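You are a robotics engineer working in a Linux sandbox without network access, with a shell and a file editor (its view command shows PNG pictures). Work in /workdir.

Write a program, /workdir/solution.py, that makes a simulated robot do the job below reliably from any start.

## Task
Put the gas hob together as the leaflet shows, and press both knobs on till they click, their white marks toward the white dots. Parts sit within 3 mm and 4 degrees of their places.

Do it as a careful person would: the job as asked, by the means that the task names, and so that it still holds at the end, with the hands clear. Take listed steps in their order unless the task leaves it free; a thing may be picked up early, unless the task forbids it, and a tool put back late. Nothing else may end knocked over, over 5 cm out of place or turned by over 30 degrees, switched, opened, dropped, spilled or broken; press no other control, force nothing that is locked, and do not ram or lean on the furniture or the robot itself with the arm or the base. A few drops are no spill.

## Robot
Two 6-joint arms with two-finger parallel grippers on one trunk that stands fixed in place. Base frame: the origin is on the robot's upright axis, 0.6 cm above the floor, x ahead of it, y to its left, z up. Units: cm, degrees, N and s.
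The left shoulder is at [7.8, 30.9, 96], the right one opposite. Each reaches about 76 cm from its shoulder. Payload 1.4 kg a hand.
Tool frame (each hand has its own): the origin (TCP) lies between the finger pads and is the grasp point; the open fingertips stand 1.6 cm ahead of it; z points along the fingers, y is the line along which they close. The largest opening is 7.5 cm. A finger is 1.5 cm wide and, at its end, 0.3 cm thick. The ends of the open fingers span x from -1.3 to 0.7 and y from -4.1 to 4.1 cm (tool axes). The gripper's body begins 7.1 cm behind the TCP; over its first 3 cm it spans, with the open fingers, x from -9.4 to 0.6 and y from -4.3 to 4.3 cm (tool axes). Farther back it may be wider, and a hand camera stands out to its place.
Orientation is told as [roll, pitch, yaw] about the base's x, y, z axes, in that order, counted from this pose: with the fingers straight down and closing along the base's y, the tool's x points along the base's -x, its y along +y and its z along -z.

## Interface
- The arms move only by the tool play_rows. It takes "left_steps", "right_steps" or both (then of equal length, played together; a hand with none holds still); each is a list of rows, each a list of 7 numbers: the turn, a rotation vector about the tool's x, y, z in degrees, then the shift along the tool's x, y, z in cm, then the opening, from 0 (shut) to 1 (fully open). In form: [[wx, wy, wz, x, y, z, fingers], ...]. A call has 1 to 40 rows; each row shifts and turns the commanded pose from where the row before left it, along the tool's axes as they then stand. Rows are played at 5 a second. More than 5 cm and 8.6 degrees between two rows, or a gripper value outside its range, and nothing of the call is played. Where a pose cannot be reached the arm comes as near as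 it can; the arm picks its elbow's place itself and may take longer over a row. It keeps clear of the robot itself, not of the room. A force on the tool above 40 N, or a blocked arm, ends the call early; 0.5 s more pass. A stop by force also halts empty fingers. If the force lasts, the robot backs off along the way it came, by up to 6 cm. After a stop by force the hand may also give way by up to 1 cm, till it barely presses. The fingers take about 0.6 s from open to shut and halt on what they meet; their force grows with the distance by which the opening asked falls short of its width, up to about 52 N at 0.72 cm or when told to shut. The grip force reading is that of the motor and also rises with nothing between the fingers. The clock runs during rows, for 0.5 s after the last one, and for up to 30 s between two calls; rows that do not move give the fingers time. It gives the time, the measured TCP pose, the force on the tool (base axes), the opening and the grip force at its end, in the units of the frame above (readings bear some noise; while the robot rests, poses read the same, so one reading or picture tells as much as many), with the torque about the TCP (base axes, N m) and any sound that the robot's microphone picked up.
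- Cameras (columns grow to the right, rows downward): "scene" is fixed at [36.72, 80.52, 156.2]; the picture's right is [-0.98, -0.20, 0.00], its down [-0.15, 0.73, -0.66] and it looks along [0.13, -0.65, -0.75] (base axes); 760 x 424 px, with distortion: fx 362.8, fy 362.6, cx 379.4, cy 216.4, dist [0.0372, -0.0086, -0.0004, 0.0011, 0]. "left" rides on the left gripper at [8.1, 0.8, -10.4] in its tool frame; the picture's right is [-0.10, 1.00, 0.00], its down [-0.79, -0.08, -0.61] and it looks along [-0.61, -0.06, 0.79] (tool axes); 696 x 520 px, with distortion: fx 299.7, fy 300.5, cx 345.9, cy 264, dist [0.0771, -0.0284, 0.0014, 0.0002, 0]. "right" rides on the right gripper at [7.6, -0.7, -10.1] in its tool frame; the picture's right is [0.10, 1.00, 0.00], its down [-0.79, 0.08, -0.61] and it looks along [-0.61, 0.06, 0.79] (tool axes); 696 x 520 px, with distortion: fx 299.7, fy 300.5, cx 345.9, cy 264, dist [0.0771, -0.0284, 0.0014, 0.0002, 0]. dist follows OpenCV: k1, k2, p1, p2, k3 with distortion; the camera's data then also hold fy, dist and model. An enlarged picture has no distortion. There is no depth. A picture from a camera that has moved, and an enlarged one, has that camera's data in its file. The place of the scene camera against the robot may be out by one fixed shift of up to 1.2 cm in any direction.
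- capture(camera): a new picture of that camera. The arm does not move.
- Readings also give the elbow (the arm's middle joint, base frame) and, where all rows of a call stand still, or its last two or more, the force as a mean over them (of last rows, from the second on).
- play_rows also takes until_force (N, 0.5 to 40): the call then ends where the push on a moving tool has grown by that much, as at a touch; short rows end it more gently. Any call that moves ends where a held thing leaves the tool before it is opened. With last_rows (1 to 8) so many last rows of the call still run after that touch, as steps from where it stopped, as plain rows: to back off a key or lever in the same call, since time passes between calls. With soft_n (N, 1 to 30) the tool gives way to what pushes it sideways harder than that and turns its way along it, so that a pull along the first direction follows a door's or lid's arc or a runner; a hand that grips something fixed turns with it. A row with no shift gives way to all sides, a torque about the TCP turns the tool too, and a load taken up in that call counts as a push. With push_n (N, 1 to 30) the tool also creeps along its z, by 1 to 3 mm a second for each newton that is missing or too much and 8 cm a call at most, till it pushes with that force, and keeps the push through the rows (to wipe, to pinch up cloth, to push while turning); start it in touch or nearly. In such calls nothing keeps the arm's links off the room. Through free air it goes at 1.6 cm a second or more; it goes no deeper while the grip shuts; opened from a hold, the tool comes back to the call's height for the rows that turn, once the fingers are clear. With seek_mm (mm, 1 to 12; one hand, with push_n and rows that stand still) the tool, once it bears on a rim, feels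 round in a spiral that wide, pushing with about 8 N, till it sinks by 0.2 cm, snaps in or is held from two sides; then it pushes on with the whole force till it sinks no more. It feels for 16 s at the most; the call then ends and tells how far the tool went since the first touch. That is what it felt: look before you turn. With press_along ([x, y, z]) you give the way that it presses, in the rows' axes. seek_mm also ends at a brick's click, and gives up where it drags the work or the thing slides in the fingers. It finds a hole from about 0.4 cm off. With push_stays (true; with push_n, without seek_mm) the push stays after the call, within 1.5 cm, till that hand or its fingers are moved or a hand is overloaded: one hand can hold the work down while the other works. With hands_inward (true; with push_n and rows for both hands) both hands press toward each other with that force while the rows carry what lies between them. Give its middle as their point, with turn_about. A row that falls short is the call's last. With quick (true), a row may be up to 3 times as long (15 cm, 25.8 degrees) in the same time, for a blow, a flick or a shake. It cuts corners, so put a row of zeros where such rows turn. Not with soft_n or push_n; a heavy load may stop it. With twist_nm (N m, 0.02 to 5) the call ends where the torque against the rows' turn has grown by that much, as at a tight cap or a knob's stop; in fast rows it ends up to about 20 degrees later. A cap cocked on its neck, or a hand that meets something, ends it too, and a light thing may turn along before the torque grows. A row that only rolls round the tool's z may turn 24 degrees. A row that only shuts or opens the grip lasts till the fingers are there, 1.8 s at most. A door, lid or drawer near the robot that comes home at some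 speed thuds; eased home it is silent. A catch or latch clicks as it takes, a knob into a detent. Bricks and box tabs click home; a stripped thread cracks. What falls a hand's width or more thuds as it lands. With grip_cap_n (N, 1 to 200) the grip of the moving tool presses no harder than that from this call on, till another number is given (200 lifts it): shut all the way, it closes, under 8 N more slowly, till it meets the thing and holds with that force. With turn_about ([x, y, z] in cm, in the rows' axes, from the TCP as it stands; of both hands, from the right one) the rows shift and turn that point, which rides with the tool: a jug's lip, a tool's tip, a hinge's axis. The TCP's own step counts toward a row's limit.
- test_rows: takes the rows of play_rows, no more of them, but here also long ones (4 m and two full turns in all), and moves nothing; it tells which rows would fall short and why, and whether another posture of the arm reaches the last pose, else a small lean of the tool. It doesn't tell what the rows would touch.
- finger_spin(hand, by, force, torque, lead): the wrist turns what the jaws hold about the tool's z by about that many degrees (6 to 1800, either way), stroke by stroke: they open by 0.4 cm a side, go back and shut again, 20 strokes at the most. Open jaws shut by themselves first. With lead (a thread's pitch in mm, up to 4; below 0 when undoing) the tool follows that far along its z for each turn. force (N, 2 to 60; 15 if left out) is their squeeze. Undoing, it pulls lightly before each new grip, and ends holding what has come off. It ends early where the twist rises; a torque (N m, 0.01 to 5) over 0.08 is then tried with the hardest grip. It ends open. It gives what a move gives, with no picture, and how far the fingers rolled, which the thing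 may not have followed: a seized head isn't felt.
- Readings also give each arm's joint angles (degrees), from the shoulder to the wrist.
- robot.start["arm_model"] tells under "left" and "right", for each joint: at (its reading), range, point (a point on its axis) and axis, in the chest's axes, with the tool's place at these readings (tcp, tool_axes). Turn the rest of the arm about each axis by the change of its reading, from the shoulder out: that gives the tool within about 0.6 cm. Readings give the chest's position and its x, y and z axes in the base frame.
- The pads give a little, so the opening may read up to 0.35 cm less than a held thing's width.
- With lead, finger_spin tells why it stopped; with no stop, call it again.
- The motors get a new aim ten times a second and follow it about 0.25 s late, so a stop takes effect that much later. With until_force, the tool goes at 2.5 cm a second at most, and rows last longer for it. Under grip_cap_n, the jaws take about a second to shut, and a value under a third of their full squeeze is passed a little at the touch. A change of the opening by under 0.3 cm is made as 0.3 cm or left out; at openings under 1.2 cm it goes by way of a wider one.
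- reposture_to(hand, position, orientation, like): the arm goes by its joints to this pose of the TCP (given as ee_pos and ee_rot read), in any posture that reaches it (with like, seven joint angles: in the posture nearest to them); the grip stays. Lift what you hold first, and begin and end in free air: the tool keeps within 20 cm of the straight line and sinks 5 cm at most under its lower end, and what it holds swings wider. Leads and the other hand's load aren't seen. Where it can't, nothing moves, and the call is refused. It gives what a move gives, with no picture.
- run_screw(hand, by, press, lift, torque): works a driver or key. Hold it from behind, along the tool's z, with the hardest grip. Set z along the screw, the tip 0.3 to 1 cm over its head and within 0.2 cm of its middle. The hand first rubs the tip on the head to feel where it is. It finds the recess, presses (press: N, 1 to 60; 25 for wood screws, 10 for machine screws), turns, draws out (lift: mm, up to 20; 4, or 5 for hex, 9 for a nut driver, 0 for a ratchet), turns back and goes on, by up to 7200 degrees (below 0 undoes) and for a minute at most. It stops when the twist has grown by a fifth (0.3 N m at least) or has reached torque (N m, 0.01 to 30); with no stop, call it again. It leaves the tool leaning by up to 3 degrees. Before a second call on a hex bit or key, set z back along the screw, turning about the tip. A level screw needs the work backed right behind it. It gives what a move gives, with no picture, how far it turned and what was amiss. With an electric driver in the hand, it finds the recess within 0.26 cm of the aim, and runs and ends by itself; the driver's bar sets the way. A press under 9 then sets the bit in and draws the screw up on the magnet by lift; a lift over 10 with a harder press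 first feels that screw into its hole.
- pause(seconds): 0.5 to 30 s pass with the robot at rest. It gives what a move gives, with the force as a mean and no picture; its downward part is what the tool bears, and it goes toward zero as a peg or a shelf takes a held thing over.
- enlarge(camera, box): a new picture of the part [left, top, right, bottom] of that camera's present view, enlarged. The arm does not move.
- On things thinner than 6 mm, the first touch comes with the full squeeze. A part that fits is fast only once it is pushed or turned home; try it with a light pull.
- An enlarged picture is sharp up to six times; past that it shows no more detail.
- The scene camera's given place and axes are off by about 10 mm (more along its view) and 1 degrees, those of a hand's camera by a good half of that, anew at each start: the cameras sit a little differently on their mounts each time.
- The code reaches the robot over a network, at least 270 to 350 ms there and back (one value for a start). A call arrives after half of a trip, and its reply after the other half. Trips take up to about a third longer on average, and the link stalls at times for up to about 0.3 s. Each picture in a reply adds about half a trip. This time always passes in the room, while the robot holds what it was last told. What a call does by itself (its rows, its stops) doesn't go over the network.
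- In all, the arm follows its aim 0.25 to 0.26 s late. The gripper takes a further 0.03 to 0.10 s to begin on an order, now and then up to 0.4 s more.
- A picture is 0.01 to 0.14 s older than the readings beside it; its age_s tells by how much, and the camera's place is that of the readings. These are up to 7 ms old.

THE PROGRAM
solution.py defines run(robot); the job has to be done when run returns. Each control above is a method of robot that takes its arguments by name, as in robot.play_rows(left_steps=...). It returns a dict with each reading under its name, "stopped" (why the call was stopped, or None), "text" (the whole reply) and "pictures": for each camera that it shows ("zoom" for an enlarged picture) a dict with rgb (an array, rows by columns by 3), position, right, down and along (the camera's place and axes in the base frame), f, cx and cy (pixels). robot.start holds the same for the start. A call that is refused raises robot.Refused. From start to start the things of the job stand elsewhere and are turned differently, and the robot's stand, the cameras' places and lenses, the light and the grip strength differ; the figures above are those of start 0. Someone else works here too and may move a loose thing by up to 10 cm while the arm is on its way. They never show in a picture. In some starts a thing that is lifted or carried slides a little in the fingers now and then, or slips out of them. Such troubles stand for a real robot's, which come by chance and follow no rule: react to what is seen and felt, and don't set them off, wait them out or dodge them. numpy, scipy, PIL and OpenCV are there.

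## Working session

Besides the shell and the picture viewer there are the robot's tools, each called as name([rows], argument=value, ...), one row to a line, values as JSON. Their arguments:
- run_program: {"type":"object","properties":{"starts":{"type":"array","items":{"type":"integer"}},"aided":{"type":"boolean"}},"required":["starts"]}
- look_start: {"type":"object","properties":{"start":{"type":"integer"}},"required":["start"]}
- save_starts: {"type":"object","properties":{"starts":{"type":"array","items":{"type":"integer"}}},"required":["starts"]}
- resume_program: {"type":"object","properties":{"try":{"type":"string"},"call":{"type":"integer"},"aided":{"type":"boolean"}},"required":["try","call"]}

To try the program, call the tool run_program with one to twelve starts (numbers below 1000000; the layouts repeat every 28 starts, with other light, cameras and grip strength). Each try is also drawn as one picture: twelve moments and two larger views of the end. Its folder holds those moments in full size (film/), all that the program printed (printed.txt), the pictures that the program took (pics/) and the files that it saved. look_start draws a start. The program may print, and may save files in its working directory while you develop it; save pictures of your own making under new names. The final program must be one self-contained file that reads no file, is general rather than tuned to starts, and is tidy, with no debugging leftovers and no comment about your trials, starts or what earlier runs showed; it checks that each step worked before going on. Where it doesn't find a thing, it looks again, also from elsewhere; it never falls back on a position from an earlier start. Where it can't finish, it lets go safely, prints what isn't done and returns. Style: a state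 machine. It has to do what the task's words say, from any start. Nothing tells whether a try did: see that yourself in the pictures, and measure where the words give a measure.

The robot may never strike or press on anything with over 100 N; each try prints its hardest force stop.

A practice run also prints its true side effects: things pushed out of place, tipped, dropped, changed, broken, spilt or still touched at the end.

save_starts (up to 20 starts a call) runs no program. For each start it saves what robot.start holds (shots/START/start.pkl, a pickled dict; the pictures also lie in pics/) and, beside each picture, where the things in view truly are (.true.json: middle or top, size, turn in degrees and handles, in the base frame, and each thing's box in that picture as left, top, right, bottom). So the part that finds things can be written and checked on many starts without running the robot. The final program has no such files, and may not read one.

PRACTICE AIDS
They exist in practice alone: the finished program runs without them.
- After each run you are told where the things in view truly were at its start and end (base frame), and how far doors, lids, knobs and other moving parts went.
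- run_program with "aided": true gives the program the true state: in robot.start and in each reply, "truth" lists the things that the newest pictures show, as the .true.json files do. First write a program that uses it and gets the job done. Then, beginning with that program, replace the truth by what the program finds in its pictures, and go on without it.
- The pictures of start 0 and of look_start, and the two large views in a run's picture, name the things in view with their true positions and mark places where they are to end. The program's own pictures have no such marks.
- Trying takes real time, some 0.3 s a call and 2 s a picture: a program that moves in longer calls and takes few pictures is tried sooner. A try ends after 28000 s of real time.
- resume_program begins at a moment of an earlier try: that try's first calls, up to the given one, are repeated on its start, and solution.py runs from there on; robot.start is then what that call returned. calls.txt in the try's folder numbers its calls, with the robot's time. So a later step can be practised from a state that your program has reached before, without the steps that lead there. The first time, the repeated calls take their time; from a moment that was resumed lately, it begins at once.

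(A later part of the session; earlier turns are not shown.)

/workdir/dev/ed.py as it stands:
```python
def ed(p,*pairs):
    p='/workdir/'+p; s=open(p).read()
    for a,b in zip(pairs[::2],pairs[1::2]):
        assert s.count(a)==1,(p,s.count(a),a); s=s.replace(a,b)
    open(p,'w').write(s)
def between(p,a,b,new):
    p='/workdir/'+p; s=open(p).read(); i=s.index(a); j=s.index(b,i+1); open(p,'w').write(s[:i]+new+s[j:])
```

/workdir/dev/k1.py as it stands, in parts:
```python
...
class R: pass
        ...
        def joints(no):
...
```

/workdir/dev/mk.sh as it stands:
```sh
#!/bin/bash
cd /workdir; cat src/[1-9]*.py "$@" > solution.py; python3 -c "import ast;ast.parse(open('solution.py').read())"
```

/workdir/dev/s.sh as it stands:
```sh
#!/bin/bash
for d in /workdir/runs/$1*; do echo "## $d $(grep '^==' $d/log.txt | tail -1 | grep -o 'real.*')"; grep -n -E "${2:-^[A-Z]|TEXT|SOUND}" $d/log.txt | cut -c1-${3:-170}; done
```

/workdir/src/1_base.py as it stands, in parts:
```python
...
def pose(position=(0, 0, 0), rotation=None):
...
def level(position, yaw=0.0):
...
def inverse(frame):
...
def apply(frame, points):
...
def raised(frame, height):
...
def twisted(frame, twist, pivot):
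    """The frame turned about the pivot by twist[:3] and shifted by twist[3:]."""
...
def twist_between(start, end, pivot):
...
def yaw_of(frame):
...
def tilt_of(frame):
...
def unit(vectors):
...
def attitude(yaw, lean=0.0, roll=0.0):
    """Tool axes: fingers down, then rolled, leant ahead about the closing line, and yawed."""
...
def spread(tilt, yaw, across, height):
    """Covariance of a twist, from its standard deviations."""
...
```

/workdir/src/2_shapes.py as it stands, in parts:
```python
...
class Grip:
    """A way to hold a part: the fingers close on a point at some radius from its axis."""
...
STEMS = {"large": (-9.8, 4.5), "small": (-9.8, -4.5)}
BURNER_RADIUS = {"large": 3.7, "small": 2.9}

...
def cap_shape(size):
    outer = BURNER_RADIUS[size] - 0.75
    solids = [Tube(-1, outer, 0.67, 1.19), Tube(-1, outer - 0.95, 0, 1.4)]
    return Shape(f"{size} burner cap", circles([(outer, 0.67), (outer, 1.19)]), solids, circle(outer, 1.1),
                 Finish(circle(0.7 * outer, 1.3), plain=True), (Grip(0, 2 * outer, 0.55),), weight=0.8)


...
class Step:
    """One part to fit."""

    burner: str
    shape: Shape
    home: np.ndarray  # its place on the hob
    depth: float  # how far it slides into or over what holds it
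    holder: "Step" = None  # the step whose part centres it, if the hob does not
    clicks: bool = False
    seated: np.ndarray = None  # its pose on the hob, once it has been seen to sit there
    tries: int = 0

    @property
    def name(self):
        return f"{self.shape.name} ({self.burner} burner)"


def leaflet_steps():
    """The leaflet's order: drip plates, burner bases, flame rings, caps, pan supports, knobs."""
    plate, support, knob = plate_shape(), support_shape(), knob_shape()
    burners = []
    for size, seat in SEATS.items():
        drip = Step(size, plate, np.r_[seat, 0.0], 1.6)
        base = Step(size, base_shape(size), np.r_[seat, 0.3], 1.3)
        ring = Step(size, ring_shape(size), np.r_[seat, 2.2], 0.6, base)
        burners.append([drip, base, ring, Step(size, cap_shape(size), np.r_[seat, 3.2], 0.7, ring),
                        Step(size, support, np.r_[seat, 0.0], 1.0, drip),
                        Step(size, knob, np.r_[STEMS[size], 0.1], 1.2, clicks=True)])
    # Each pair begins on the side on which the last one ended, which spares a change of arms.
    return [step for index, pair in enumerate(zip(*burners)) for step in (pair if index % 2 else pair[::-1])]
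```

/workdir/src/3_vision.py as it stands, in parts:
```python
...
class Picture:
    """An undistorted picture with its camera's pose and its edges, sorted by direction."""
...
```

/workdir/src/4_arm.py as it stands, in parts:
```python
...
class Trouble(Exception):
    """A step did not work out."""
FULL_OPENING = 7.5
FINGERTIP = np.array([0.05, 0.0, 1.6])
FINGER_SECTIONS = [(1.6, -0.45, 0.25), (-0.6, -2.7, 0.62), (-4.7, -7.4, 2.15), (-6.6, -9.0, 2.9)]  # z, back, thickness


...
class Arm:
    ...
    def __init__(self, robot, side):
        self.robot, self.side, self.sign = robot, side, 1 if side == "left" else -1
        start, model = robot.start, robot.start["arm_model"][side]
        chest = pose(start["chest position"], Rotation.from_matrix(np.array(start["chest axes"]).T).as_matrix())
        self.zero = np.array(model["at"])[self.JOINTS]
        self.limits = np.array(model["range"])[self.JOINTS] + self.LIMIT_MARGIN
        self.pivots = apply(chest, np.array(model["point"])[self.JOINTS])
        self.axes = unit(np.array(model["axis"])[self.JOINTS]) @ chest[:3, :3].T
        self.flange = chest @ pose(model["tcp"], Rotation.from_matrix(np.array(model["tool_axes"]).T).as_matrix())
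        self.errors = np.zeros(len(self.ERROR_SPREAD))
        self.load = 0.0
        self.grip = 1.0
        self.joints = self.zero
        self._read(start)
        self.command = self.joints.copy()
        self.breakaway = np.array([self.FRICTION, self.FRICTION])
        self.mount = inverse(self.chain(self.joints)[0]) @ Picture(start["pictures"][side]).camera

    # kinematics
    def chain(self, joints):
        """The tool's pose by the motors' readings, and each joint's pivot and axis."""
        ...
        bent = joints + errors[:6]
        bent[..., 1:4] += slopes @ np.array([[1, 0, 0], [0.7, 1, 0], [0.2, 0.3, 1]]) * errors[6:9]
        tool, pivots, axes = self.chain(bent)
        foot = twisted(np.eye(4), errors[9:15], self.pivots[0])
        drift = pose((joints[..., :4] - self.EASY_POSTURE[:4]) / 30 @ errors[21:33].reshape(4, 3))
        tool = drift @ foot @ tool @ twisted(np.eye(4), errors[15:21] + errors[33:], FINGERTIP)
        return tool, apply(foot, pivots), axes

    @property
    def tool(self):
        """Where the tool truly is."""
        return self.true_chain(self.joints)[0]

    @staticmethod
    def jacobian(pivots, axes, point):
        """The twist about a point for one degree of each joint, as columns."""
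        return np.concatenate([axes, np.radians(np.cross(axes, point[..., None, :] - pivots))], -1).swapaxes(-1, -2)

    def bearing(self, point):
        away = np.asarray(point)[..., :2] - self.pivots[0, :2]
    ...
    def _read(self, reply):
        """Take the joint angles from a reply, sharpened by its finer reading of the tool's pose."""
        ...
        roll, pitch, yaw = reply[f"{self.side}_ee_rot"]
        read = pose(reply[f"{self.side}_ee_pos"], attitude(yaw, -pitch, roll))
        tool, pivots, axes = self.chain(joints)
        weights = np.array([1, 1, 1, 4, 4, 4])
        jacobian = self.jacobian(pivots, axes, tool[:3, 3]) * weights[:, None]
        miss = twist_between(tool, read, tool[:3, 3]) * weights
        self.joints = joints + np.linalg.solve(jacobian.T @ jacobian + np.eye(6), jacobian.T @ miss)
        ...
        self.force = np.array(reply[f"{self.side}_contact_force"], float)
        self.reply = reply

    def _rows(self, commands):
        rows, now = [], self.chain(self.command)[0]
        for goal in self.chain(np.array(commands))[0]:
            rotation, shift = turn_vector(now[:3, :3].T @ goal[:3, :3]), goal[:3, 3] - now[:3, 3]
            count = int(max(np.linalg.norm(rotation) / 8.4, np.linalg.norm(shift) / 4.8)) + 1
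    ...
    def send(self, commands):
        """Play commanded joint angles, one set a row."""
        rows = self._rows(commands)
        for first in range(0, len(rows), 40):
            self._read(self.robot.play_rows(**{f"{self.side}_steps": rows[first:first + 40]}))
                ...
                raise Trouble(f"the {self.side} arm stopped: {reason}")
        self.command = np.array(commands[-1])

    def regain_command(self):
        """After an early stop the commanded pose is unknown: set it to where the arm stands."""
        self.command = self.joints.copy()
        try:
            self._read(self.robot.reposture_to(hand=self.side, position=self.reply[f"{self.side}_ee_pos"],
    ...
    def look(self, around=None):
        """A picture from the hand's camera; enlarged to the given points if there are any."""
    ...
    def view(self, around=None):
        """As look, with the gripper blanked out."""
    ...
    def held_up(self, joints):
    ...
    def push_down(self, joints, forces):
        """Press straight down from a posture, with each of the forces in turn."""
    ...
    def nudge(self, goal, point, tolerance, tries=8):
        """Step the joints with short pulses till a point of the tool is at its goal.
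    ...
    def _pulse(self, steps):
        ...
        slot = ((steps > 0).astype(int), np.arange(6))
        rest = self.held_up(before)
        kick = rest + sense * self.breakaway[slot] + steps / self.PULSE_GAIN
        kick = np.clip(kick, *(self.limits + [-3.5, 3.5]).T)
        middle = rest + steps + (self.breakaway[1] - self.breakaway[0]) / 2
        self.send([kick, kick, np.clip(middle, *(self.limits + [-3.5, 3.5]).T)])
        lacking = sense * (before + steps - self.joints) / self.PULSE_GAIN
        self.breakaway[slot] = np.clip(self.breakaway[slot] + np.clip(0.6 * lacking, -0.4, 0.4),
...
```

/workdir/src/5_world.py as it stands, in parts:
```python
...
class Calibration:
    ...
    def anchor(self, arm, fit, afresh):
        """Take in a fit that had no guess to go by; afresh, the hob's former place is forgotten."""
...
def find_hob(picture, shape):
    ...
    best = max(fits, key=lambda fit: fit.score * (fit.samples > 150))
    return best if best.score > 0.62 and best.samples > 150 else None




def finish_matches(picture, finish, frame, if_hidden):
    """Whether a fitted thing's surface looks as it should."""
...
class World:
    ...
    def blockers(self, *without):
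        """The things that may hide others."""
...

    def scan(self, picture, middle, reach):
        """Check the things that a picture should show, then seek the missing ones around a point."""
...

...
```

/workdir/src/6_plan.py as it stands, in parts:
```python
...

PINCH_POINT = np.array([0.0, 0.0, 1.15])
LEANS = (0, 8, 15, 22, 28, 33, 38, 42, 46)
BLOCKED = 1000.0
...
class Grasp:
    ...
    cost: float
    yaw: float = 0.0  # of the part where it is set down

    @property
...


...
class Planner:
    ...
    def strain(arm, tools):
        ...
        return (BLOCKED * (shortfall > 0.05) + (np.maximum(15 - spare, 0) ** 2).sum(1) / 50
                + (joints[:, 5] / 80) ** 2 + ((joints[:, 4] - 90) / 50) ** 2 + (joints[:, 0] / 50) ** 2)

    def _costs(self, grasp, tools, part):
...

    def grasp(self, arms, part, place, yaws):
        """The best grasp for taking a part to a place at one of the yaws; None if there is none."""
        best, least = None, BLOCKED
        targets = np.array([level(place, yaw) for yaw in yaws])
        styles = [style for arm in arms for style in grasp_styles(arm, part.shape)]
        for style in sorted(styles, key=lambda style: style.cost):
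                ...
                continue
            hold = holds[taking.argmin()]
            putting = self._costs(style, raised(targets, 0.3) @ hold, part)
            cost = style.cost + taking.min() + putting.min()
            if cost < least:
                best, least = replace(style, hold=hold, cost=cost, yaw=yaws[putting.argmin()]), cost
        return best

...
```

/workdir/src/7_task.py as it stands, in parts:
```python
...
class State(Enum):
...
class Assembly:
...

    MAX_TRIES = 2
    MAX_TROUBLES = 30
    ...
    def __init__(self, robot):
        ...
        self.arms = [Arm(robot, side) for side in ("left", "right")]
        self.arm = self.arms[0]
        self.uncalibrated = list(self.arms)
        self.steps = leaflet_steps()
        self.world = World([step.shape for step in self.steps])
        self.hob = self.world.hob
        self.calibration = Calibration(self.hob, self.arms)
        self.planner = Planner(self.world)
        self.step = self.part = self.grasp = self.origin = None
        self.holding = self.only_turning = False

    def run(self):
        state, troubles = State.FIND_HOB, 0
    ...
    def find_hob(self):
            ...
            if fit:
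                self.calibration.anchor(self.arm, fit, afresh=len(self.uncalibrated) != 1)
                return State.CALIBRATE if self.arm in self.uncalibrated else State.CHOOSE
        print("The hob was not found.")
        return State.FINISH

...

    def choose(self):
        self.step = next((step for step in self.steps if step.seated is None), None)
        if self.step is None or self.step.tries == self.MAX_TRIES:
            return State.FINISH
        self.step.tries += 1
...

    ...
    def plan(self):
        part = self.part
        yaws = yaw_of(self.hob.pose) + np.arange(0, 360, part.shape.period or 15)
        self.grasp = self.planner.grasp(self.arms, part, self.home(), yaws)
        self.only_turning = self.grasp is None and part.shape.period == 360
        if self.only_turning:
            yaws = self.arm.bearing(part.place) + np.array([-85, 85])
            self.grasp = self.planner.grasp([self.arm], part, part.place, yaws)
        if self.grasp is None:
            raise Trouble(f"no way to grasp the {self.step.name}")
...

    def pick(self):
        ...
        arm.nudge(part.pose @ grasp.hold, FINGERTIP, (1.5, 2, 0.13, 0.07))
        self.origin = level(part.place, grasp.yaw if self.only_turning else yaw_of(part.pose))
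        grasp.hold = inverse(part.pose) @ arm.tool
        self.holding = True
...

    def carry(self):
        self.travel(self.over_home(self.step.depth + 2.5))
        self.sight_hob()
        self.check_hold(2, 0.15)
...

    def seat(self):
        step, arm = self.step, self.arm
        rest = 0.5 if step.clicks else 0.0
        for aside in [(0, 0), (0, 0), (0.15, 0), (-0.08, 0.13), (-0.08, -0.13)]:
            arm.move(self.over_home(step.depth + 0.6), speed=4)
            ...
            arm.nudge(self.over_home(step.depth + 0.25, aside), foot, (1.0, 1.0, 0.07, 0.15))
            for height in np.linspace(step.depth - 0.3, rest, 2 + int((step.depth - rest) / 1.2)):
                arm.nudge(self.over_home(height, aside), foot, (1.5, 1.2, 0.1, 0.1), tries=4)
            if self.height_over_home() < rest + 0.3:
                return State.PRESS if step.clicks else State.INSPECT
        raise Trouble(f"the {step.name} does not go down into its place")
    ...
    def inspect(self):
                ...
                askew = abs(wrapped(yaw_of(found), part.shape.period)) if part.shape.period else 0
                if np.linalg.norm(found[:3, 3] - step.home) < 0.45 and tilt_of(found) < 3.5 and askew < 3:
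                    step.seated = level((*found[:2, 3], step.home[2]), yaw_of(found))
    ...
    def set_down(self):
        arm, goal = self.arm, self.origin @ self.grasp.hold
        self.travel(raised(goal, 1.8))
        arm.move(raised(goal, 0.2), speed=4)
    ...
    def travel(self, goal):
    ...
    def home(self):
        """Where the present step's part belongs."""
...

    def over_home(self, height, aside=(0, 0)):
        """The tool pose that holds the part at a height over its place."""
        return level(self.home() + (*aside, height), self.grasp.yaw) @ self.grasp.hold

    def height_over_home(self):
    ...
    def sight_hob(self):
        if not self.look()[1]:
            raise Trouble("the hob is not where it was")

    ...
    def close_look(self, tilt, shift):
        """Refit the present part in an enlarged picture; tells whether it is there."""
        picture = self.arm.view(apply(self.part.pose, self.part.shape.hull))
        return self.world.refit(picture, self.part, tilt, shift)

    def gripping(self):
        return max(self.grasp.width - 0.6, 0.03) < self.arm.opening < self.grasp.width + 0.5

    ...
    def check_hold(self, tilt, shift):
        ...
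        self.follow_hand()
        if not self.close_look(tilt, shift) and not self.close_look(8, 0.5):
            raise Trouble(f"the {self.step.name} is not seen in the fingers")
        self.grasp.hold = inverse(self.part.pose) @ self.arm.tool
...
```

```bash
cd /workdir && nproc && cat > /tmp/e.py <<'EOF'
exec(open('dev/ed.py').read())
ed('src/4_arm.py',
'''        self.joints = self.zero
        self._read(start)
        self.command = self.joints.copy()
        self.breakaway = np.array([self.FRICTION, self.FRICTION])
        self.mount = inverse(self.chain(self.joints)[0]) @ Picture(start["pictures"][side]).camera
''','''        self.heard = ""
        self.breakaway = np.array([self.FRICTION, self.FRICTION])
        self._read(start)
        self.mount = inverse(self.chain(self.joints)[0]) @ Picture(start["pictures"][side]).camera
        self.regain_command()
''',
'''        read = pose(reply[f"{self.side}_ee_pos"], attitude(yaw, -pitch, roll))
''','''        self.reading = pose(reply[f"{self.side}_ee_pos"], attitude(yaw, -pitch, roll))
''',
'''twist_between(tool, read, tool[:3, 3])''','''twist_between(tool, self.reading, tool[:3, 3])''',
'''        self.reply = reply

    def _rows(self, commands):
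        rows, now = [], self.chain(self.command)[0]
        for goal in self.chain(np.array(commands))[0]:
''','''        self.heard += str(reply.get("heard") or "")
        self.reply = reply

    def _rows(self, aims):
        rows, now = [], self.aim
        for goal in aims:
''',
'''        rows = self._rows(commands)
''','''        aims = self.chain(np.array(commands))[0]
        aims[:, :3, 3] += (self.reading - self.chain(self.joints)[0])[:3, 3]
        rows = self._rows(aims)
''',
'''        self.command = np.array(commands[-1])

    def regain_command(self):
        """After an early stop the commanded pose is unknown: set it to where the arm stands."""
        self.command = self.joints.copy()
''','''        self.command, self.aim = np.array(commands[-1]), aims[-1]

    def regain_command(self):
        """At first and after an early stop the commanded pose is unknown: set it to where the arm stands."""
        self.command, self.aim = self.joints, self.reading
''',
'''        rest = self.held_up(before)
        kick = rest + sense * self.breakaway[slot] + steps / self.PULSE_GAIN
        kick = np.clip(kick, *(self.limits + [-3.5, 3.5]).T)
        middle = rest + steps + (self.breakaway[1] - self.breakaway[0]) / 2
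        self.send([kick, kick, np.clip(middle, *(self.limits + [-3.5, 3.5]).T)])
''','''        rest = self.held_up(before) + (self.breakaway[1] - self.breakaway[0]) / 2
        kick = rest + sense * self.breakaway.mean(0) + steps / self.PULSE_GAIN
        self.send(np.clip([kick, kick, rest + steps], *(self.limits + [-3.5, 3.5]).T))
''')
ed('src/2_shapes.py',
'(Grip(0, 2 * outer, 0.55),)','(Grip(0, 2 * outer, 0.62),)',
'''    clicks: bool = False
''','''    rest: float = 0.05  # how far above its place the hand stops lowering it
    clicks: bool = False
''',
'''np.r_[seat, 3.2], 0.7, ring),''','''np.r_[seat, 3.2], 0.7, ring, rest=0.25),''',
'''1.2, clicks=True)''','''1.2, rest=0.5, clicks=True)''')
ed('src/5_world.py',
'best.score > 0.62 and','best.score > shape.enough + 0.04 and',
'''else None




def finish''','''else None


def finish''',
'''    def scan(self, picture, middle, reach):''','''    def refit_held(self, picture, part, tool, tilt, shift):
        """As refit, for a part that may have slid, swung or squared itself between the fingers."""
        shape, others, pinch = part.shape, self.blockers(part), apply(tool, PINCH_POINT)
        best = picture.fit(shape, part.pose, spread(tilt, 50 * shift / shape.radius, shift, shift), others, pinch)
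        if best.score < shape.enough + 0.2:
            closing, axis = tool[:3, 1], part.pose[:3, 2]
            squaring = np.degrees(np.arcsin(closing @ axis)) * unit(np.cross(closing, axis))
            shares = np.linspace(0, 1, 1 + round(np.linalg.norm(squaring) / 11))
            for share, swing in itertools.product(shares, (0, -11, 11, -22, 22, -33, 33)):
                guess = twisted(part.pose, np.r_[share * squaring, 0, 0, 0], pinch)
                guess = twisted(guess, np.r_[swing * closing, 0, 0, 0], pinch)
                fit = picture.fit(shape, guess, spread(4, 4, 0.35, 0.35), others, pinch)
                if fit.score > best.score + 0.03 and fit.samples > 0.6 * best.samples:
                    best = fit
        part.sure = best.score >= shape.enough
        if part.sure:
            part.pose = best.pose
        return part.sure

    def scan(self, picture, middle, reach):''')
ed('src/4_arm.py','FINGERTIP = np.array([0.05, 0.0, 1.6])\n','FINGERTIP = np.array([0.05, 0.0, 1.6])\nPINCH_POINT = np.array([0.0, 0.0, 1.15])\n')
ed('src/6_plan.py','PINCH_POINT = np.array([0.0, 0.0, 1.15])\n','',
'''                + (joints[:, 5] / 80) ** 2 +''','''                + (np.maximum(65 - joints[:, 2], 0) / 15) ** 2
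                + (joints[:, 5] / 80) ** 2 +''',
'''    def grasp(self, arms, part, place, yaws):
        """The best grasp for taking a part to a place at one of the yaws; None if there is none."""
        best, least = None, BLOCKED
        targets = np.array([level(place, yaw) for yaw in yaws])
''','''    def put(self, grasp, part, targets):
        """The grasp with the best of the poses at which to put its part down, and with the cost of that added."""
        costs = self._costs(grasp, raised(targets, 0.3) @ grasp.hold, part)
        return replace(grasp, cost=grasp.cost + costs.min(), target=targets[costs.argmin()])

    def grasp(self, arms, part, targets):
        """The best grasp for taking a part to one of the target poses; None if there is none."""
        best, least = None, BLOCKED
''',
'''            hold = holds[taking.argmin()]
            putting = self._costs(style, raised(targets, 0.3) @ hold, part)
            cost = style.cost + taking.min() + putting.min()
            if cost < least:
                best, least = replace(style, hold=hold, cost=cost, yaw=yaws[putting.argmin()]), cost
''','''            grasp = self.put(replace(style, hold=holds[taking.argmin()], cost=style.cost + taking.min()), part, targets)
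            if grasp.cost < least:
                best, least = grasp, grasp.cost
''',
'''    yaw: float = 0.0  # of the part where it is set down
''','''    target: np.ndarray = None  # the part's pose where it is to be put down
''')
ed('src/7_task.py',
'MAX_TRIES = 2','MAX_TRIES = 4',
'''    def choose(self):
''','''    def choose(self):
        if not self.hob.sure:
            return State.FIND_HOB
''',
'''                self.calibration.anchor(self.arm, fit, afresh=len(self.uncalibrated) != 1)
''','''                self.calibration.anchor(self.arm, fit, afresh=len(self.uncalibrated) != 1)
                self.hob.sure = True
''',
'''        yaws = yaw_of(self.hob.pose) + np.arange(0, 360, part.shape.period or 15)
        self.grasp = self.planner.grasp(self.arms, part, self.home(), yaws)
''','''        self.grasp = self.planner.grasp(self.arms, part, self.homes())
''',
'''            yaws = self.arm.bearing(part.place) + np.array([-85, 85])
            self.grasp = self.planner.grasp([self.arm], part, part.place, yaws)
''','''            crosswise = [level(part.place, self.arm.bearing(part.place) + yaw) for yaw in (-85, 85)]
            self.grasp = self.planner.grasp([self.arm], part, np.array(crosswise))
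''',
'''        self.origin = level(part.place, grasp.yaw if self.only_turning else yaw_of(part.pose))
''','''        self.origin = level(part.place, yaw_of(grasp.target if self.only_turning else part.pose))
''',
'''        self.travel(self.over_home(self.step.depth + 2.5))
''','''        self.aim_at(self.homes())
        self.travel(self.over_home(self.step.depth + 2.5))
''',
'''        rest = 0.5 if step.clicks else 0.0
''','',
'''            for height in np.linspace(step.depth - 0.3, rest, 2 + int((step.depth - rest) / 1.2)):
                arm.nudge(self.over_home(height, aside), foot, (1.5, 1.2, 0.1, 0.1), tries=4)
            if self.height_over_home() < rest + 0.3:
''','''            for height in np.arange(step.depth - 0.3, step.rest + 0.1, -0.65):
                arm.nudge(self.over_home(height, aside), foot, (1.5, 1.2, 0.1, 0.1), tries=4)
            centring = (apply(self.hob.pose, step.home) - self.home())[:2]
            arm.nudge(self.over_home(step.rest, centring), foot, (1.5, 1.2, 0.08, 0.1), tries=4)
            if self.height_over_home() < step.rest + 0.25:
''',
'''        arm = self.arm
        for force in (12, 18, 24, 29, 33):
            arm.push_down(arm.joints, (force - 4, force, force, force))
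            if "click" in arm.reply["text"].lower():
                break
        arm.push_down(arm.joints, (8, 2, 0))
        return State.INSPECT
''','''        arm = self.arm
        unloaded, arm.heard = arm.joints, ""
        for force in (10, 15, 20, 24, 28, 31):
            arm.push_down(arm.joints, (force - 4, force, force, force))
            if arm.clicked:
                break
        arm.push_down(unloaded, (8, 4, 3))
        if not arm.clicked:
            raise Trouble(f"the {self.step.name} has not clicked")
        return State.INSPECT
''',
'''if np.linalg.norm(found[:3, 3] - step.home) < 0.45 and tilt_of(found) < 3.5 and askew < 3:''',
'''offset = found[:3, 3] - step.home
                if max(np.hypot(*offset[:2]), abs(offset[2])) < 0.2 + 0.05 * step.tries and max(tilt_of(found), askew) < 3:''',
'''        arm, goal = self.arm, self.origin @ self.grasp.hold
''','''        try:
            self.aim_at(self.origin[None])
        except Trouble:
            self.aim_at(np.array([self.hob.pose @ level(spot, yaw) for spot in SPARE_SPOTS for yaw in range(0, 360, 15)]))
        arm, goal = self.arm, self.grasp.target @ self.grasp.hold
''',
'''    def over_home(self''','''    def homes(self):
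        """The poses in which it fits there."""
        yaws = yaw_of(self.hob.pose) + np.arange(0, 360, self.step.shape.period or 15)
        return np.array([level(self.home(), yaw) for yaw in yaws])

    def aim_at(self, targets):
        """Choose where to put the part down, given how it now sits in the fingers."""
        grasp = self.planner.put(replace(self.grasp, cost=0), self.part, targets)
        if grasp.cost >= BLOCKED:
            raise Trouble(f"the {self.step.name} cannot be put down as it is held")
        self.grasp = grasp

    def over_home(self''',
'''height), self.grasp.yaw) @''','''height), yaw_of(self.grasp.target)) @''',
'''        if not self.look()[1]:
''','''        self.hob.sure = self.look()[1]
        if not self.hob.sure:
''',
'''max(self.grasp.width - 0.6, 0.03) <''','''max(self.grasp.grip.width - 0.6, 0.03) <''',
'''        if not self.close_look(tilt, shift) and not self.close_look(8, 0.5):
''','''        picture = self.arm.view(apply(self.part.pose, self.part.shape.hull))
        if not self.world.refit_held(picture, self.part, self.arm.tool, tilt, shift):
''')
ed('src/4_arm.py','''    def _rows(self, aims):''','''    @property
    def clicked(self):
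        return "snap" in self.heard or "click" in self.heard

    def _rows(self, aims):''')
ed('src/2_shapes.py','BURNER_RADIUS = {','SPARE_SPOTS = [(-8.8, 16, 0), (-8.8, -16, 0)]  # bare corners of the top\nBURNER_RADIUS = {')
EOF
python3 /tmp/e.py && dev/mk.sh dev/hook.py && cat dev/p1.py
```

```text
2
exec(open('/workdir/dev/L.py').read())
sys.path.insert(0,'/workdir/dev'); from T import truth
import time
class R: pass
for s in [int(a) for a in sys.argv[1:]] or range(28):
    tr=truth(s); t=[x for x in tr if x['name']=='gas hob'][0]; r=R(); r.start=pickle.load(open(f'/workdir/shots/{s}/start.pkl','rb')); arms=[Arm(r,x) for x in('left','right')]
    steps=leaflet_steps(); w=World([x.shape for x in steps]); w.hob.pose=level(t['centre'][:2]+[t['foot_top_z'][0]+6.2],t['yaw']+90)@pose((-1,0,0)); w.leaflet.pose=w.hob.pose@level((24.5,0,-6.2))
    left=list(tr)
    for th in w.loose+w.trays:
        c=[x for x in left if th.shape.name in x['name']]
        if c: left.remove(c[0]); x=c[0]; th.pose=level(x['centre'][:2]+[x['foot_top_z'][0]],x['yaw']+90); th.sure=True
    P=Planner(w); o=f'{s:2d} '; t0=time.time()
    for st in steps:
        place=apply(w.hob.pose,st.home); c=[x for x in w.loose if x.shape is st.shape and x.sure]
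        if not c: o+='?? '; continue
        part=min(c,key=lambda x:np.linalg.norm(x.place-place)); g=P.grasp(arms,part,place,yaw_of(w.hob.pose)+np.arange(0,360,st.shape.period or 15))
        if g is None: o+=f'NONE({np.linalg.norm(part.place[:2]-arms[st.burner=="small"].pivots[0,:2]):.0f}) '
        else:
            e=Rotation.from_matrix(g.hold[:3,:3]@np.diag([-1,1,-1.])).as_euler('xyz',degrees=True)
            o+=('' if (g.arm.side=='left')==(st.burner=='large') else 'X')+('w' if g.grip.radius else '')+f'{-e[1]:.0f}'+(f'r{abs(e[0]):.0f}' if abs(e[0])>1 else '')+f':{g.cost:.0f} '
        w.loose.remove(part); st.seated=level(st.home); w.hob.shape=assembly_shape([(x.shape,x.seated) for x in steps if x.seated is not None])
    print(o,f'{time.time()-t0:.0f}s',flush=True)
```

```bash
cd /workdir && cat > /tmp/e.py <<'EOF'
exec(open('dev/ed.py').read())
ed('src/7_task.py',
'''        arm = self.arm
        unloaded, arm.heard = arm.joints, ""
''','''        arm, unloaded = self.arm, self.arm.joints
''',
'''        step, arm = self.step, self.arm
        for aside''','''        step, arm = self.step, self.arm
        arm.heard = ""
        for aside''')
ed('dev/p1.py','P.grasp(arms,part,place,yaw_of(w.hob.pose)+np.arange(0,360,st.shape.period or 15))','P.grasp(arms,part,np.array([level(place,y) for y in yaw_of(w.hob.pose)+np.arange(0,360,st.shape.period or 15)]))')
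EOF
python3 /tmp/e.py && dev/mk.sh dev/hook.py && python3 dev/p1.py 0 4 23 26
```

```text
Traceback (most recent call last):
  File "src", line 746, in regain_command
AttributeError: 'R' object has no attribute 'reposture_to'

During handling of the above exception, another exception occurred:

Traceback (most recent call last):
  File "/workdir/dev/p1.py", line 6, in <module>
    tr=truth(s); t=[x for x in tr if x['name']=='gas hob'][0]; r=R(); r.start=pickle.load(open(f'/workdir/shots/{s}/start.pkl','rb')); arms=[Arm(r,x) for x in('left','right')]
                                                                                                                                             ~~~^^^^^
  File "src", line 629, in __init__
  File "src", line 749, in regain_command
AttributeError: 'R' object has no attribute 'Refused'
```

run_program(starts=[26,0,4,8,15,13,22,24])

```text
start 26: the program ran to its end; ended at 1050 s after 546 calls; force stops 0; side effects: none; picture: runs/017_start26/film.png
truly, at the start (base frame, cm): gas hob middle [47.4, 1.3, 77.8], turned -89.0 degrees; drip plate middle [62.3, 44.0, 74.9], turned 87.0 degrees; large burner base middle [72.4, 28.2, 75.2], turned 3.0 degrees; large flame ring middle [55.1, 31.4, 75.2], turned 87.0 degrees; large burner cap middle [45.6, 31.7, 75.1], turned 87.0 degrees; pan support middle [43.3, 45.0, 77.3], turned -93.0 degrees; drip plate middle [62.4, -40.5, 74.9], turned 179.0 degrees; small burner base middle [72.6, -27.2, 75.2], turned -175.0 degrees; small flame ring middle [54.4, -28.5, 75.2], turned 89.0 degrees; small burner cap middle [43.8, -25.6, 75.1], turned -66.0 degrees; pan support middle [41.7, -41.4, 77.3], turned -91.0 degrees; gas knob middle [37.1, 31.9, 75.5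], turned -128.0 degrees; gas knob middle [36.7, -29.1, 75.5], turned -143.0 degrees; purple burner tray middle [50.8, -37.3, 74.6], turned -91.0 degrees; cream burner tray middle [52.1, 40.4, 74.6], turned -93.0 degrees
truly, at the end (base frame, cm): gas hob middle [47.4, 1.3, 77.8], turned -89.0 degrees; drip plate middle [49.3, 12.5, 80.7], turned 60.0 degrees; large burner base middle [49.3, 12.4, 81.7], turned -95.0 degrees; large flame ring middle [49.3, 12.4, 83.2], turned 75.0 degrees; large burner cap middle [49.2, 12.5, 84.1], turned 60.0 degrees; pan support middle [49.3, 12.3, 83.1], turned -179.0 degrees; drip plate middle [49.8, -9.7, 80.7], turned -132.0 degrees; small burner base middle [49.9, -9.7, 81.7], turned -73.0 degrees; small flame ring middle [49.8, -9.8, 83.2], turned 107.0 degrees; small burner cap middle [49.8, -9.8, 84.1], turned 11.0 degrees; pan support middle [49.8, -9.8, 83.1], turned 2.0 degrees; gas knob middle [36.5, 5.5, 81.4], turned -88.0 degrees; gas knob middle [36.7, -3.5, 81.4], turned -89.0 degrees; purple burner tray middle [50.8, -37.3, 74.6], turned -91.0 degrees; cream burner tray middle [52.1, 40.4, 74.6], turned -93.0 degrees

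start 0: the program ran to its end; ended at 1237 s after 649 calls; force stops 0; side effects: none; picture: runs/017_start0/film.png
truly, at the start (base frame, cm): gas hob middle [52.8, 6.7, 77.3], turned -97.0 degrees; drip plate middle [71.6, 46.9, 74.4], turned 81.0 degrees; large burner base middle [73.1, 33.5, 75.1], turned 81.0 degrees; large flame ring middle [63.2, 35.0, 74.7], turned 81.0 degrees; large burner cap middle [53.8, 36.3, 74.6], turned 81.0 degrees; pan support middle [52.8, 49.8, 76.8], turned -99.0 degrees; drip plate middle [58.2, -37.3, 74.4], turned 80.0 degrees; small burner base middle [64.5, -23.8, 75.1], turned 54.0 degrees; small flame ring middle [53.9, -23.4, 74.7], turned 80.0 degrees; small burner cap middle [44.8, -19.5, 74.6], turned -24.0 degrees; pan support middle [39.5, -34.1, 76.8], turned -100.0 degrees; gas knob middle [42.9, 37.5, 75.0], turned -118.0 degrees; gas knob middle [38.2, -21.0, 75.0], turned 167.0 degrees; purple burner tray middle [49.0, -31.5, 74.1], turned -100.0 degrees; cream burner tray middle [61.1, 44.3, 74.1], turned -99.0 degrees
truly, at the end (base frame, cm): gas hob middle [52.8, 6.7, 77.3], turned -97.0 degrees; drip plate middle [56.1, 17.4, 80.2], turned 28.0 degrees; large burner base middle [56.1, 17.4, 81.2], turned 21.0 degrees; large flame ring middle [56.0, 17.3, 82.7], turned 44.0 degrees; large burner cap middle [56.1, 17.4, 83.6], turned 45.0 degrees; pan support middle [56.1, 17.4, 82.6], turned 173.0 degrees; drip plate middle [53.7, -4.6, 80.2], turned 102.0 degrees; small burner base middle [53.6, -4.5, 81.2], turned 93.0 degrees; small flame ring middle [53.5, -4.5, 82.7], turned 89.0 degrees; small burner cap middle [53.5, -4.6, 83.6], turned -76.0 degrees; pan support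 middle [53.6, -4.7, 82.6], turned -97.0 degrees; gas knob middle [42.5, 12.4, 80.9], turned -96.0 degrees; gas knob middle [41.5, 3.5, 80.9], turned -97.0 degrees; purple burner tray middle [49.0, -31.5, 74.1], turned -100.0 degrees; cream burner tray middle [61.1, 44.3, 74.1], turned -99.0 degrees

start 4: the program ran to its end; ended at 1277 s after 682 calls; force stops 0; side effects: none; picture: runs/017_start4/film.png
truly, at the start (base frame, cm): gas hob middle [49.9, 5.9, 77.0], turned -94.0 degrees; drip plate middle [65.3, 47.9, 74.1], turned 86.0 degrees; large burner base middle [71.0, 33.5, 74.7], turned 110.0 degrees; large flame ring middle [57.8, 35.4, 74.3], turned 86.0 degrees; large burner cap middle [48.3, 35.9, 74.2], turned 86.0 degrees; pan support middle [46.3, 49.3, 76.5], turned -94.0 degrees; drip plate middle [57.0, -39.2, 74.1], turned 85.0 degrees; small burner base middle [71.6, -26.5, 74.3], turned -34.0 degrees; small flame ring middle [51.7, -25.7, 74.3], turned 85.0 degrees; small burner cap middle [44.8, -22.4, 74.2], turned -167.0 degrees; pan support middle [38.1, -37.6, 76.5], turned -95.0 degrees; gas knob middle [39.9, 36.4, 74.7], turned -129.0 degrees; gas knob middle [35.1, -25.3, 74.7], turned 67.0 degrees; cream burner tray middle [55.0, 44.5, 73.7], turned -94.0 degrees; purple burner tray middle [47.4, -34.2, 73.7], turned -95.0 degrees
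truly, at the end (base frame, cm): gas hob middle [49.9, 5.9, 77.0], turned -94.0 degrees; drip plate middle [52.9, 16.6, 79.9], turned 25.0 degrees; large burner base middle [52.9, 16.6, 80.8], turned 31.0 degrees; large flame ring middle [52.8, 16.6, 82.3], turned 53.0 degrees; large burner cap middle [52.9, 16.7, 83.2], turned 52.0 degrees; pan support middle [52.9, 16.6, 82.3], turned 175.0 degrees; drip plate middle [51.2, -5.4, 79.9], turned 126.0 degrees; small burner base middle [51.2, -5.3, 80.8], turned 7.0 degrees; small flame ring middle [51.1, -5.4, 82.3], turned 111.0 degrees; small burner cap middle [51.2, -5.4, 83.2], turned -166.0 degrees; pan support middle [51.1, -5.4, 82.3], turned -5.0 degrees; gas knob middle [39.5, 11.2, 80.5], turned -94.0 degrees; gas knob middle [38.8, 2.2, 80.5], turned -95.0 degrees; purple burner tray middle [47.8, -36.1, 73.7], turned -95.0 degrees; cream burner tray middle [55.0, 44.5, 73.7], turned -94.0 degrees

start 8: the program ran to its end; ended at 517 s after 247 calls; force stops 0; side effects: none; picture: runs/017_start8/film.png
truly, at the start (base frame, cm): gas hob middle [47.9, 13.3, 77.7], turned -75.0 degrees; drip plate middle [50.0, 58.0, 74.8], turned 105.0 degrees; large burner base middle [56.7, 46.4, 75.4], turned 105.0 degrees; large flame ring middle [47.0, 43.8, 75.0], turned 105.0 degrees; large burner cap middle [37.9, 41.2, 74.9], turned 105.0 degrees; pan support middle [31.6, 53.1, 77.2], turned -75.0 degrees; drip plate middle [71.9, -24.5, 74.8], turned 105.0 degrees; small burner base middle [74.6, -6.9, 75.4], turned -159.0 degrees; small flame ring middle [62.3, -13.6, 75.0], turned 105.0 degrees; small burner cap middle [54.7, -13.1, 74.9], turned 102.0 degrees; pan support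 middle [53.5, -29.4, 77.2], turned -75.0 degrees; gas knob middle [29.7, 38.8, 75.4], turned -110.0 degrees; gas knob middle [44.8, -17.9, 75.4], turned -40.0 degrees
truly, at the end (base frame, cm): gas hob middle [47.9, 13.3, 77.7], turned -75.0 degrees; drip plate middle [47.2, 24.4, 80.6], turned 60.0 degrees; large burner base middle [47.1, 24.4, 81.5], turned 101.0 degrees; large flame ring middle [47.0, 43.8, 75.0], turned 105.0 degrees; large burner cap middle [37.9, 41.2, 74.9], turned 105.0 degrees; pan support middle [31.6, 53.1, 77.2], turned -75.0 degrees; drip plate middle [52.7, 3.1, 80.6], turned 170.0 degrees; small burner base middle [79.2, -6.0, 75.0], turned 124.0 degrees; small flame ring middle [62.3, -13.6, 75.0], turned 105.0 degrees; small burner cap middle [54.7, -13.0, 74.9], turned 102.0 degrees; pan support middle [53.5, -29.4, 77.2], turned -75.0 degrees; gas knob middle [29.7, 38.8, 75.4], turned -110.0 degrees; gas knob middle [44.8, -17.9, 75.4], turned -40.0 degrees; cream burner tray middle [41.4, 51.4, 74.4], turned -75.0 degrees; purple burner tray middle [61.1, -23.0, 74.4], turned -75.0 degrees

start 15: the program ran to its end; ended at 1130 s after 623 calls; force stops 0; side effects: none; picture: runs/017_start15/film.png
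truly, at the start (base frame, cm): gas hob middle [47.2, 11.5, 77.4], turned -93.0 degrees; drip plate middle [62.3, 54.0, 74.5], turned 84.0 degrees; large burner base middle [76.7, 37.2, 74.7], turned -115.0 degrees; large flame ring middle [54.4, 41.8, 74.7], turned 84.0 degrees; large burner cap middle [43.9, 40.0, 74.7], turned 163.0 degrees; pan support middle [43.4, 56.0, 76.9], turned -96.0 degrees; drip plate middle [58.6, -32.8, 74.5], turned 88.0 degrees; small burner base middle [65.8, -18.2, 75.1], turned 144.0 degrees; small flame ring middle [52.6, -19.6, 74.7], turned 88.0 degrees; small burner cap middle [43.1, -19.0, 74.6], turned 88.0 degrees; pan support middle [39.6, -32.1, 76.9], turned -92.0 degrees; gas knob middle [35.8, 42.4, 75.1], turned -59.0 degrees; gas knob middle [34.6, -18.6, 75.1], turned -57.0 degrees; cream burner tray middle [51.9, 50.9, 74.1], turned -96.0 degrees; purple burner tray middle [48.8, -28.2, 74.1], turned -92.0 degrees
truly, at the end (base frame, cm): gas hob middle [47.2, 11.5, 77.4], turned -93.0 degrees; drip plate middle [50.0, 22.3, 80.3], turned 37.0 degrees; large burner base middle [49.9, 22.5, 81.2], turned 157.0 degrees; large flame ring middle [49.9, 22.6, 82.7], turned 66.0 degrees; large burner cap middle [49.8, 22.6, 83.6], turned 145.0 degrees; pan support middle [50.0, 22.4, 82.7], turned 177.0 degrees; drip plate middle [48.8, 0.3, 80.3], turned 130.0 degrees; small burner base middle [48.8, 0.4, 81.2], turned 172.0 degrees; small flame ring middle [48.7, 0.4, 82.7], turned 101.0 degrees; small burner cap middle [48.7, 0.4, 83.6], turned 100.0 degrees; pan support middle [48.8, 0.3, 82.7], turned -3.0 degrees; gas knob middle [36.6, 16.6, 80.9], turned -93.0 degrees; gas knob middle [36.2, 7.6, 80.9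], turned -93.0 degrees; purple burner tray middle [48.8, -28.2, 74.1], turned -92.0 degrees; cream burner tray middle [51.9, 50.9, 74.1], turned -96.0 degrees

start 13: the program ran to its end; ended at 1145 s after 643 calls; force stops 0; side effects: none; picture: runs/017_start13/film.png
truly, at the start (base frame, cm): gas hob middle [40.4, 3.2, 78.4], turned -76.0 degrees; drip plate middle [44.8, 47.7, 75.5], turned 102.0 degrees; large burner base middle [59.2, 35.2, 75.8], turned -88.0 degrees; large flame ring middle [41.1, 33.7, 75.8], turned 102.0 degrees; large burner cap middle [31.8, 31.5, 75.7], turned 102.0 degrees; pan support middle [26.2, 43.8, 77.9], turned -78.0 degrees; drip plate middle [65.6, -36.1, 75.5], turned 101.0 degrees; small burner base middle [70.4, -20.5, 76.2], turned -59.0 degrees; small flame ring middle [53.7, -24.4, 75.8], turned -49.0 degrees; small burner cap middle [45.6, -26.6, 75.7], turned 18.0 degrees; pan support middle [47.0, -39.8, 77.9], turned -79.0 degrees; gas knob middle [23.6, 29.6, 76.1], turned -113.0 degrees; gas knob middle [37.2, -26.6, 76.1], turned 119.0 degrees; cream burner tray middle [35.9, 41.6, 75.2], turned -78.0 degrees; purple burner tray middle [55.0, -33.9, 75.2], turned -79.0 degrees
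truly, at the end (base frame, cm): gas hob middle [40.4, 3.2, 78.4], turned -76.0 degrees; drip plate middle [40.0, 14.5, 81.3], turned 40.0 degrees; large burner base middle [39.8, 14.4, 82.3], turned -146.0 degrees; large flame ring middle [39.7, 14.4, 83.8], turned 74.0 degrees; large burner cap middle [39.7, 14.3, 84.7], turned 71.0 degrees; pan support middle [40.1, 14.2, 83.7], turned -167.0 degrees; drip plate middle [45.4, -7.0, 81.3], turned 161.0 degrees; small burner base middle [45.2, -7.0, 82.3], turned -29.0 degrees; small flame ring middle [45.2, -7.0, 83.8], turned 11.0 degrees; small burner cap middle [45.2, -7.0, 84.7], turned 47.0 degrees; pan support middle [45.3, -7.1, 83.7], turned 14.0 degrees; gas knob middle [23.3, 29.4, 76.1], turned -123.0 degrees; gas knob middle [37.2, -26.6, 76.1], turned 119.0 degrees; cream burner tray middle [35.9, 41.6, 75.2], turned -78.0 degrees; purple burner tray middle [55.0, -33.9, 75.2], turned -79.0 degrees

start 22: the program ran to its end; ended at 1385 s after 712 calls; force stops 0; side effects: none; picture: runs/017_start22/film.png
truly, at the start (base frame, cm): gas hob middle [47.6, -11.9, 78.6], turned -106.0 degrees; drip plate middle [73.7, 26.4, 75.7], turned 77.0 degrees; large burner base middle [74.1, 12.9, 76.3], turned 77.0 degrees; large flame ring middle [64.3, 15.3, 75.9], turned 77.0 degrees; large burner cap middle [55.1, 17.3, 75.8], turned 77.0 degrees; pan support middle [55.2, 30.8, 78.1], turned -103.0 degrees; drip plate middle [54.0, -57.0, 75.7], turned -18.0 degrees; small burner base middle [70.6, -47.1, 75.9], turned 87.0 degrees; small flame ring middle [50.1, -42.1, 75.9], turned 92.0 degrees; small burner cap middle [42.4, -37.6, 75.9], turned 160.0 degrees; pan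 support middle [33.9, -52.2, 78.1], turned -104.0 degrees; gas knob middle [46.7, 19.1, 76.3], turned -138.0 degrees; gas knob middle [33.6, -39.4, 76.3], turned 101.0 degrees; purple burner tray middle [43.7, -50.3, 75.3], turned -104.0 degrees; cream burner tray middle [63.0, 24.6, 75.3], turned -103.0 degrees
truly, at the end (base frame, cm): gas hob middle [47.6, -11.9, 78.6], turned -106.0 degrees; drip plate middle [52.7, -2.0, 81.5], turned 0.0 degrees; large burner base middle [52.7, -1.9, 82.4], turned 6.0 degrees; large flame ring middle [52.6, -1.9, 83.9], turned 46.0 degrees; large burner cap middle [52.6, -1.9, 84.8], turned 61.0 degrees; pan support middle [52.8, -2.1, 83.9], turned 163.0 degrees; drip plate middle [46.6, -23.1, 81.5], turned 27.0 degrees; small burner base middle [46.7, -23.1, 82.4], turned -163.0 degrees; small flame ring middle [46.6, -23.2, 83.9], turned 167.0 degrees; small burner cap middle [46.6, -23.2, 84.8], turned 100.0 degrees; pan support middle [46.7, -23.2, 83.9], turned -16.0 degrees; gas knob middle [38.5, -4.6, 82.1], turned -105.0 degrees; gas knob middle [36.0, -13.2, 82.1], turned -106.0 degrees; purple burner tray middle [43.7, -50.3, 75.3], turned -104.0 degrees

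start 24: the program ran to its end; ended at 1076 s after 577 calls; force stops 0; side effects: none; picture: runs/017_start24/film.png
truly, at the start (base frame, cm): gas hob middle [45.6, 7.7, 78.6], turned -90.0 degrees; drip plate middle [57.2, 51.3, 75.7], turned 89.0 degrees; large burner base middle [60.4, 38.2, 76.4], turned 89.0 degrees; large flame ring middle [50.4, 38.5, 76.0], turned 89.0 degrees; large burner cap middle [40.9, 38.5, 75.9], turned 89.0 degrees; pan support middle [38.2, 51.8, 78.1], turned -91.0 degrees; drip plate middle [56.5, -36.7, 75.7], turned 90.0 degrees; small burner base middle [68.8, -20.4, 76.0], turned -94.0 degrees; small flame ring middle [47.6, -22.5, 76.0], turned 85.0 degrees; small burner cap middle [37.9, -23.2, 75.9], turned 123.0 degrees; pan support middle [37.5, -36.6, 78.1], turned -90.0 degrees; gas knob middle [31.3, 36.4, 76.3], turned -69.0 degrees; gas knob middle [29.5, -21.3, 76.3], turned 165.0 degrees; cream burner tray middle [47.1, 47.4, 75.4], turned -91.0 degrees; purple burner tray middle [46.5, -32.4, 75.4], turned -90.0 degrees
truly, at the end (base frame, cm): gas hob middle [45.6, 7.7, 78.6], turned -90.0 degrees; drip plate middle [47.7, 18.6, 81.5], turned 59.0 degrees; large burner base middle [47.7, 18.7, 82.5], turned 38.0 degrees; large flame ring middle [47.7, 18.7, 84.0], turned 60.0 degrees; large burner cap middle [47.7, 18.7, 84.9], turned 59.0 degrees; pan support middle [47.7, 18.7, 83.9], turned 180.0 degrees; drip plate middle [47.8, -3.4, 81.5], turned 135.0 degrees; small burner base middle [47.8, -3.3, 82.5], turned -62.0 degrees; small flame ring middle [47.8, -3.4, 84.0], turned 101.0 degrees; small burner cap middle [47.8, -3.4, 84.9], turned 138.0 degrees; pan support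 middle [47.9, -3.6, 83.9], turned 0.0 degrees; gas knob middle [34.8, 12.2, 82.2], turned -90.0 degrees; gas knob middle [34.8, 3.2, 82.2], turned -90.0 degrees; purple burner tray middle [46.5, -32.4, 75.4], turned -90.0 degrees; cream burner tray middle [47.1, 47.4, 75.4], turned -91.0 degrees
```

```bash
cd /workdir && dev/s.sh 017 "^[A-Z]|SOUND" 120
```

```text
## /workdir/runs/017_start0 real1517
682:   SOUND heard snap
752:   SOUND heard snap
764:The hob is assembled.
## /workdir/runs/017_start13 real1401
587:PICK: the fingers do not hold the knob (large burner)
611:PICK: the fingers do not hold the knob (large burner)
634:PICK: the fingers do not hold the knob (large burner)
657:PICK: the fingers do not hold the knob (large burner)
663:Not done: knob (large burner), knob (small burner)
## /workdir/runs/017_start15 real1297
692:   SOUND heard snap
734:   SOUND heard snap
745:The hob is assembled.
## /workdir/runs/017_start22 real1582
372:CARRY: the large burner base (large burner) cannot be put down as it is held
711:INSPECT: the pan support (large burner) does not sit right
785:   SOUND heard snap
854:   SOUND heard snap
865:The hob is assembled.
## /workdir/runs/017_start24 real1286
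315:PICK: the large burner base (large burner) has been moved
654:   SOUND heard snap
698:   SOUND heard snap
709:The hob is assembled.
## /workdir/runs/017_start26 real1245
676:   SOUND heard snap
716:   SOUND heard snap
727:The hob is assembled.
## /workdir/runs/017_start4 real1614
512:PICK: the large burner cap (large burner) has been moved
568:PICK: the fingers do not hold the small burner cap (small burner)
792:   SOUND heard snap
861:   SOUND heard snap
872:The hob is assembled.
## /workdir/runs/017_start8 real495
364:PICK: the fingers do not hold the small burner base (small burner)
377:PLAN: no way to grasp the small burner base (small burner)
386:PLAN: no way to grasp the small burner base (small burner)
395:PLAN: no way to grasp the small burner base (small burner)
400:Not done: small burner base (small burner), small flame ring (small burner), large flame ring (large burner), large 
```

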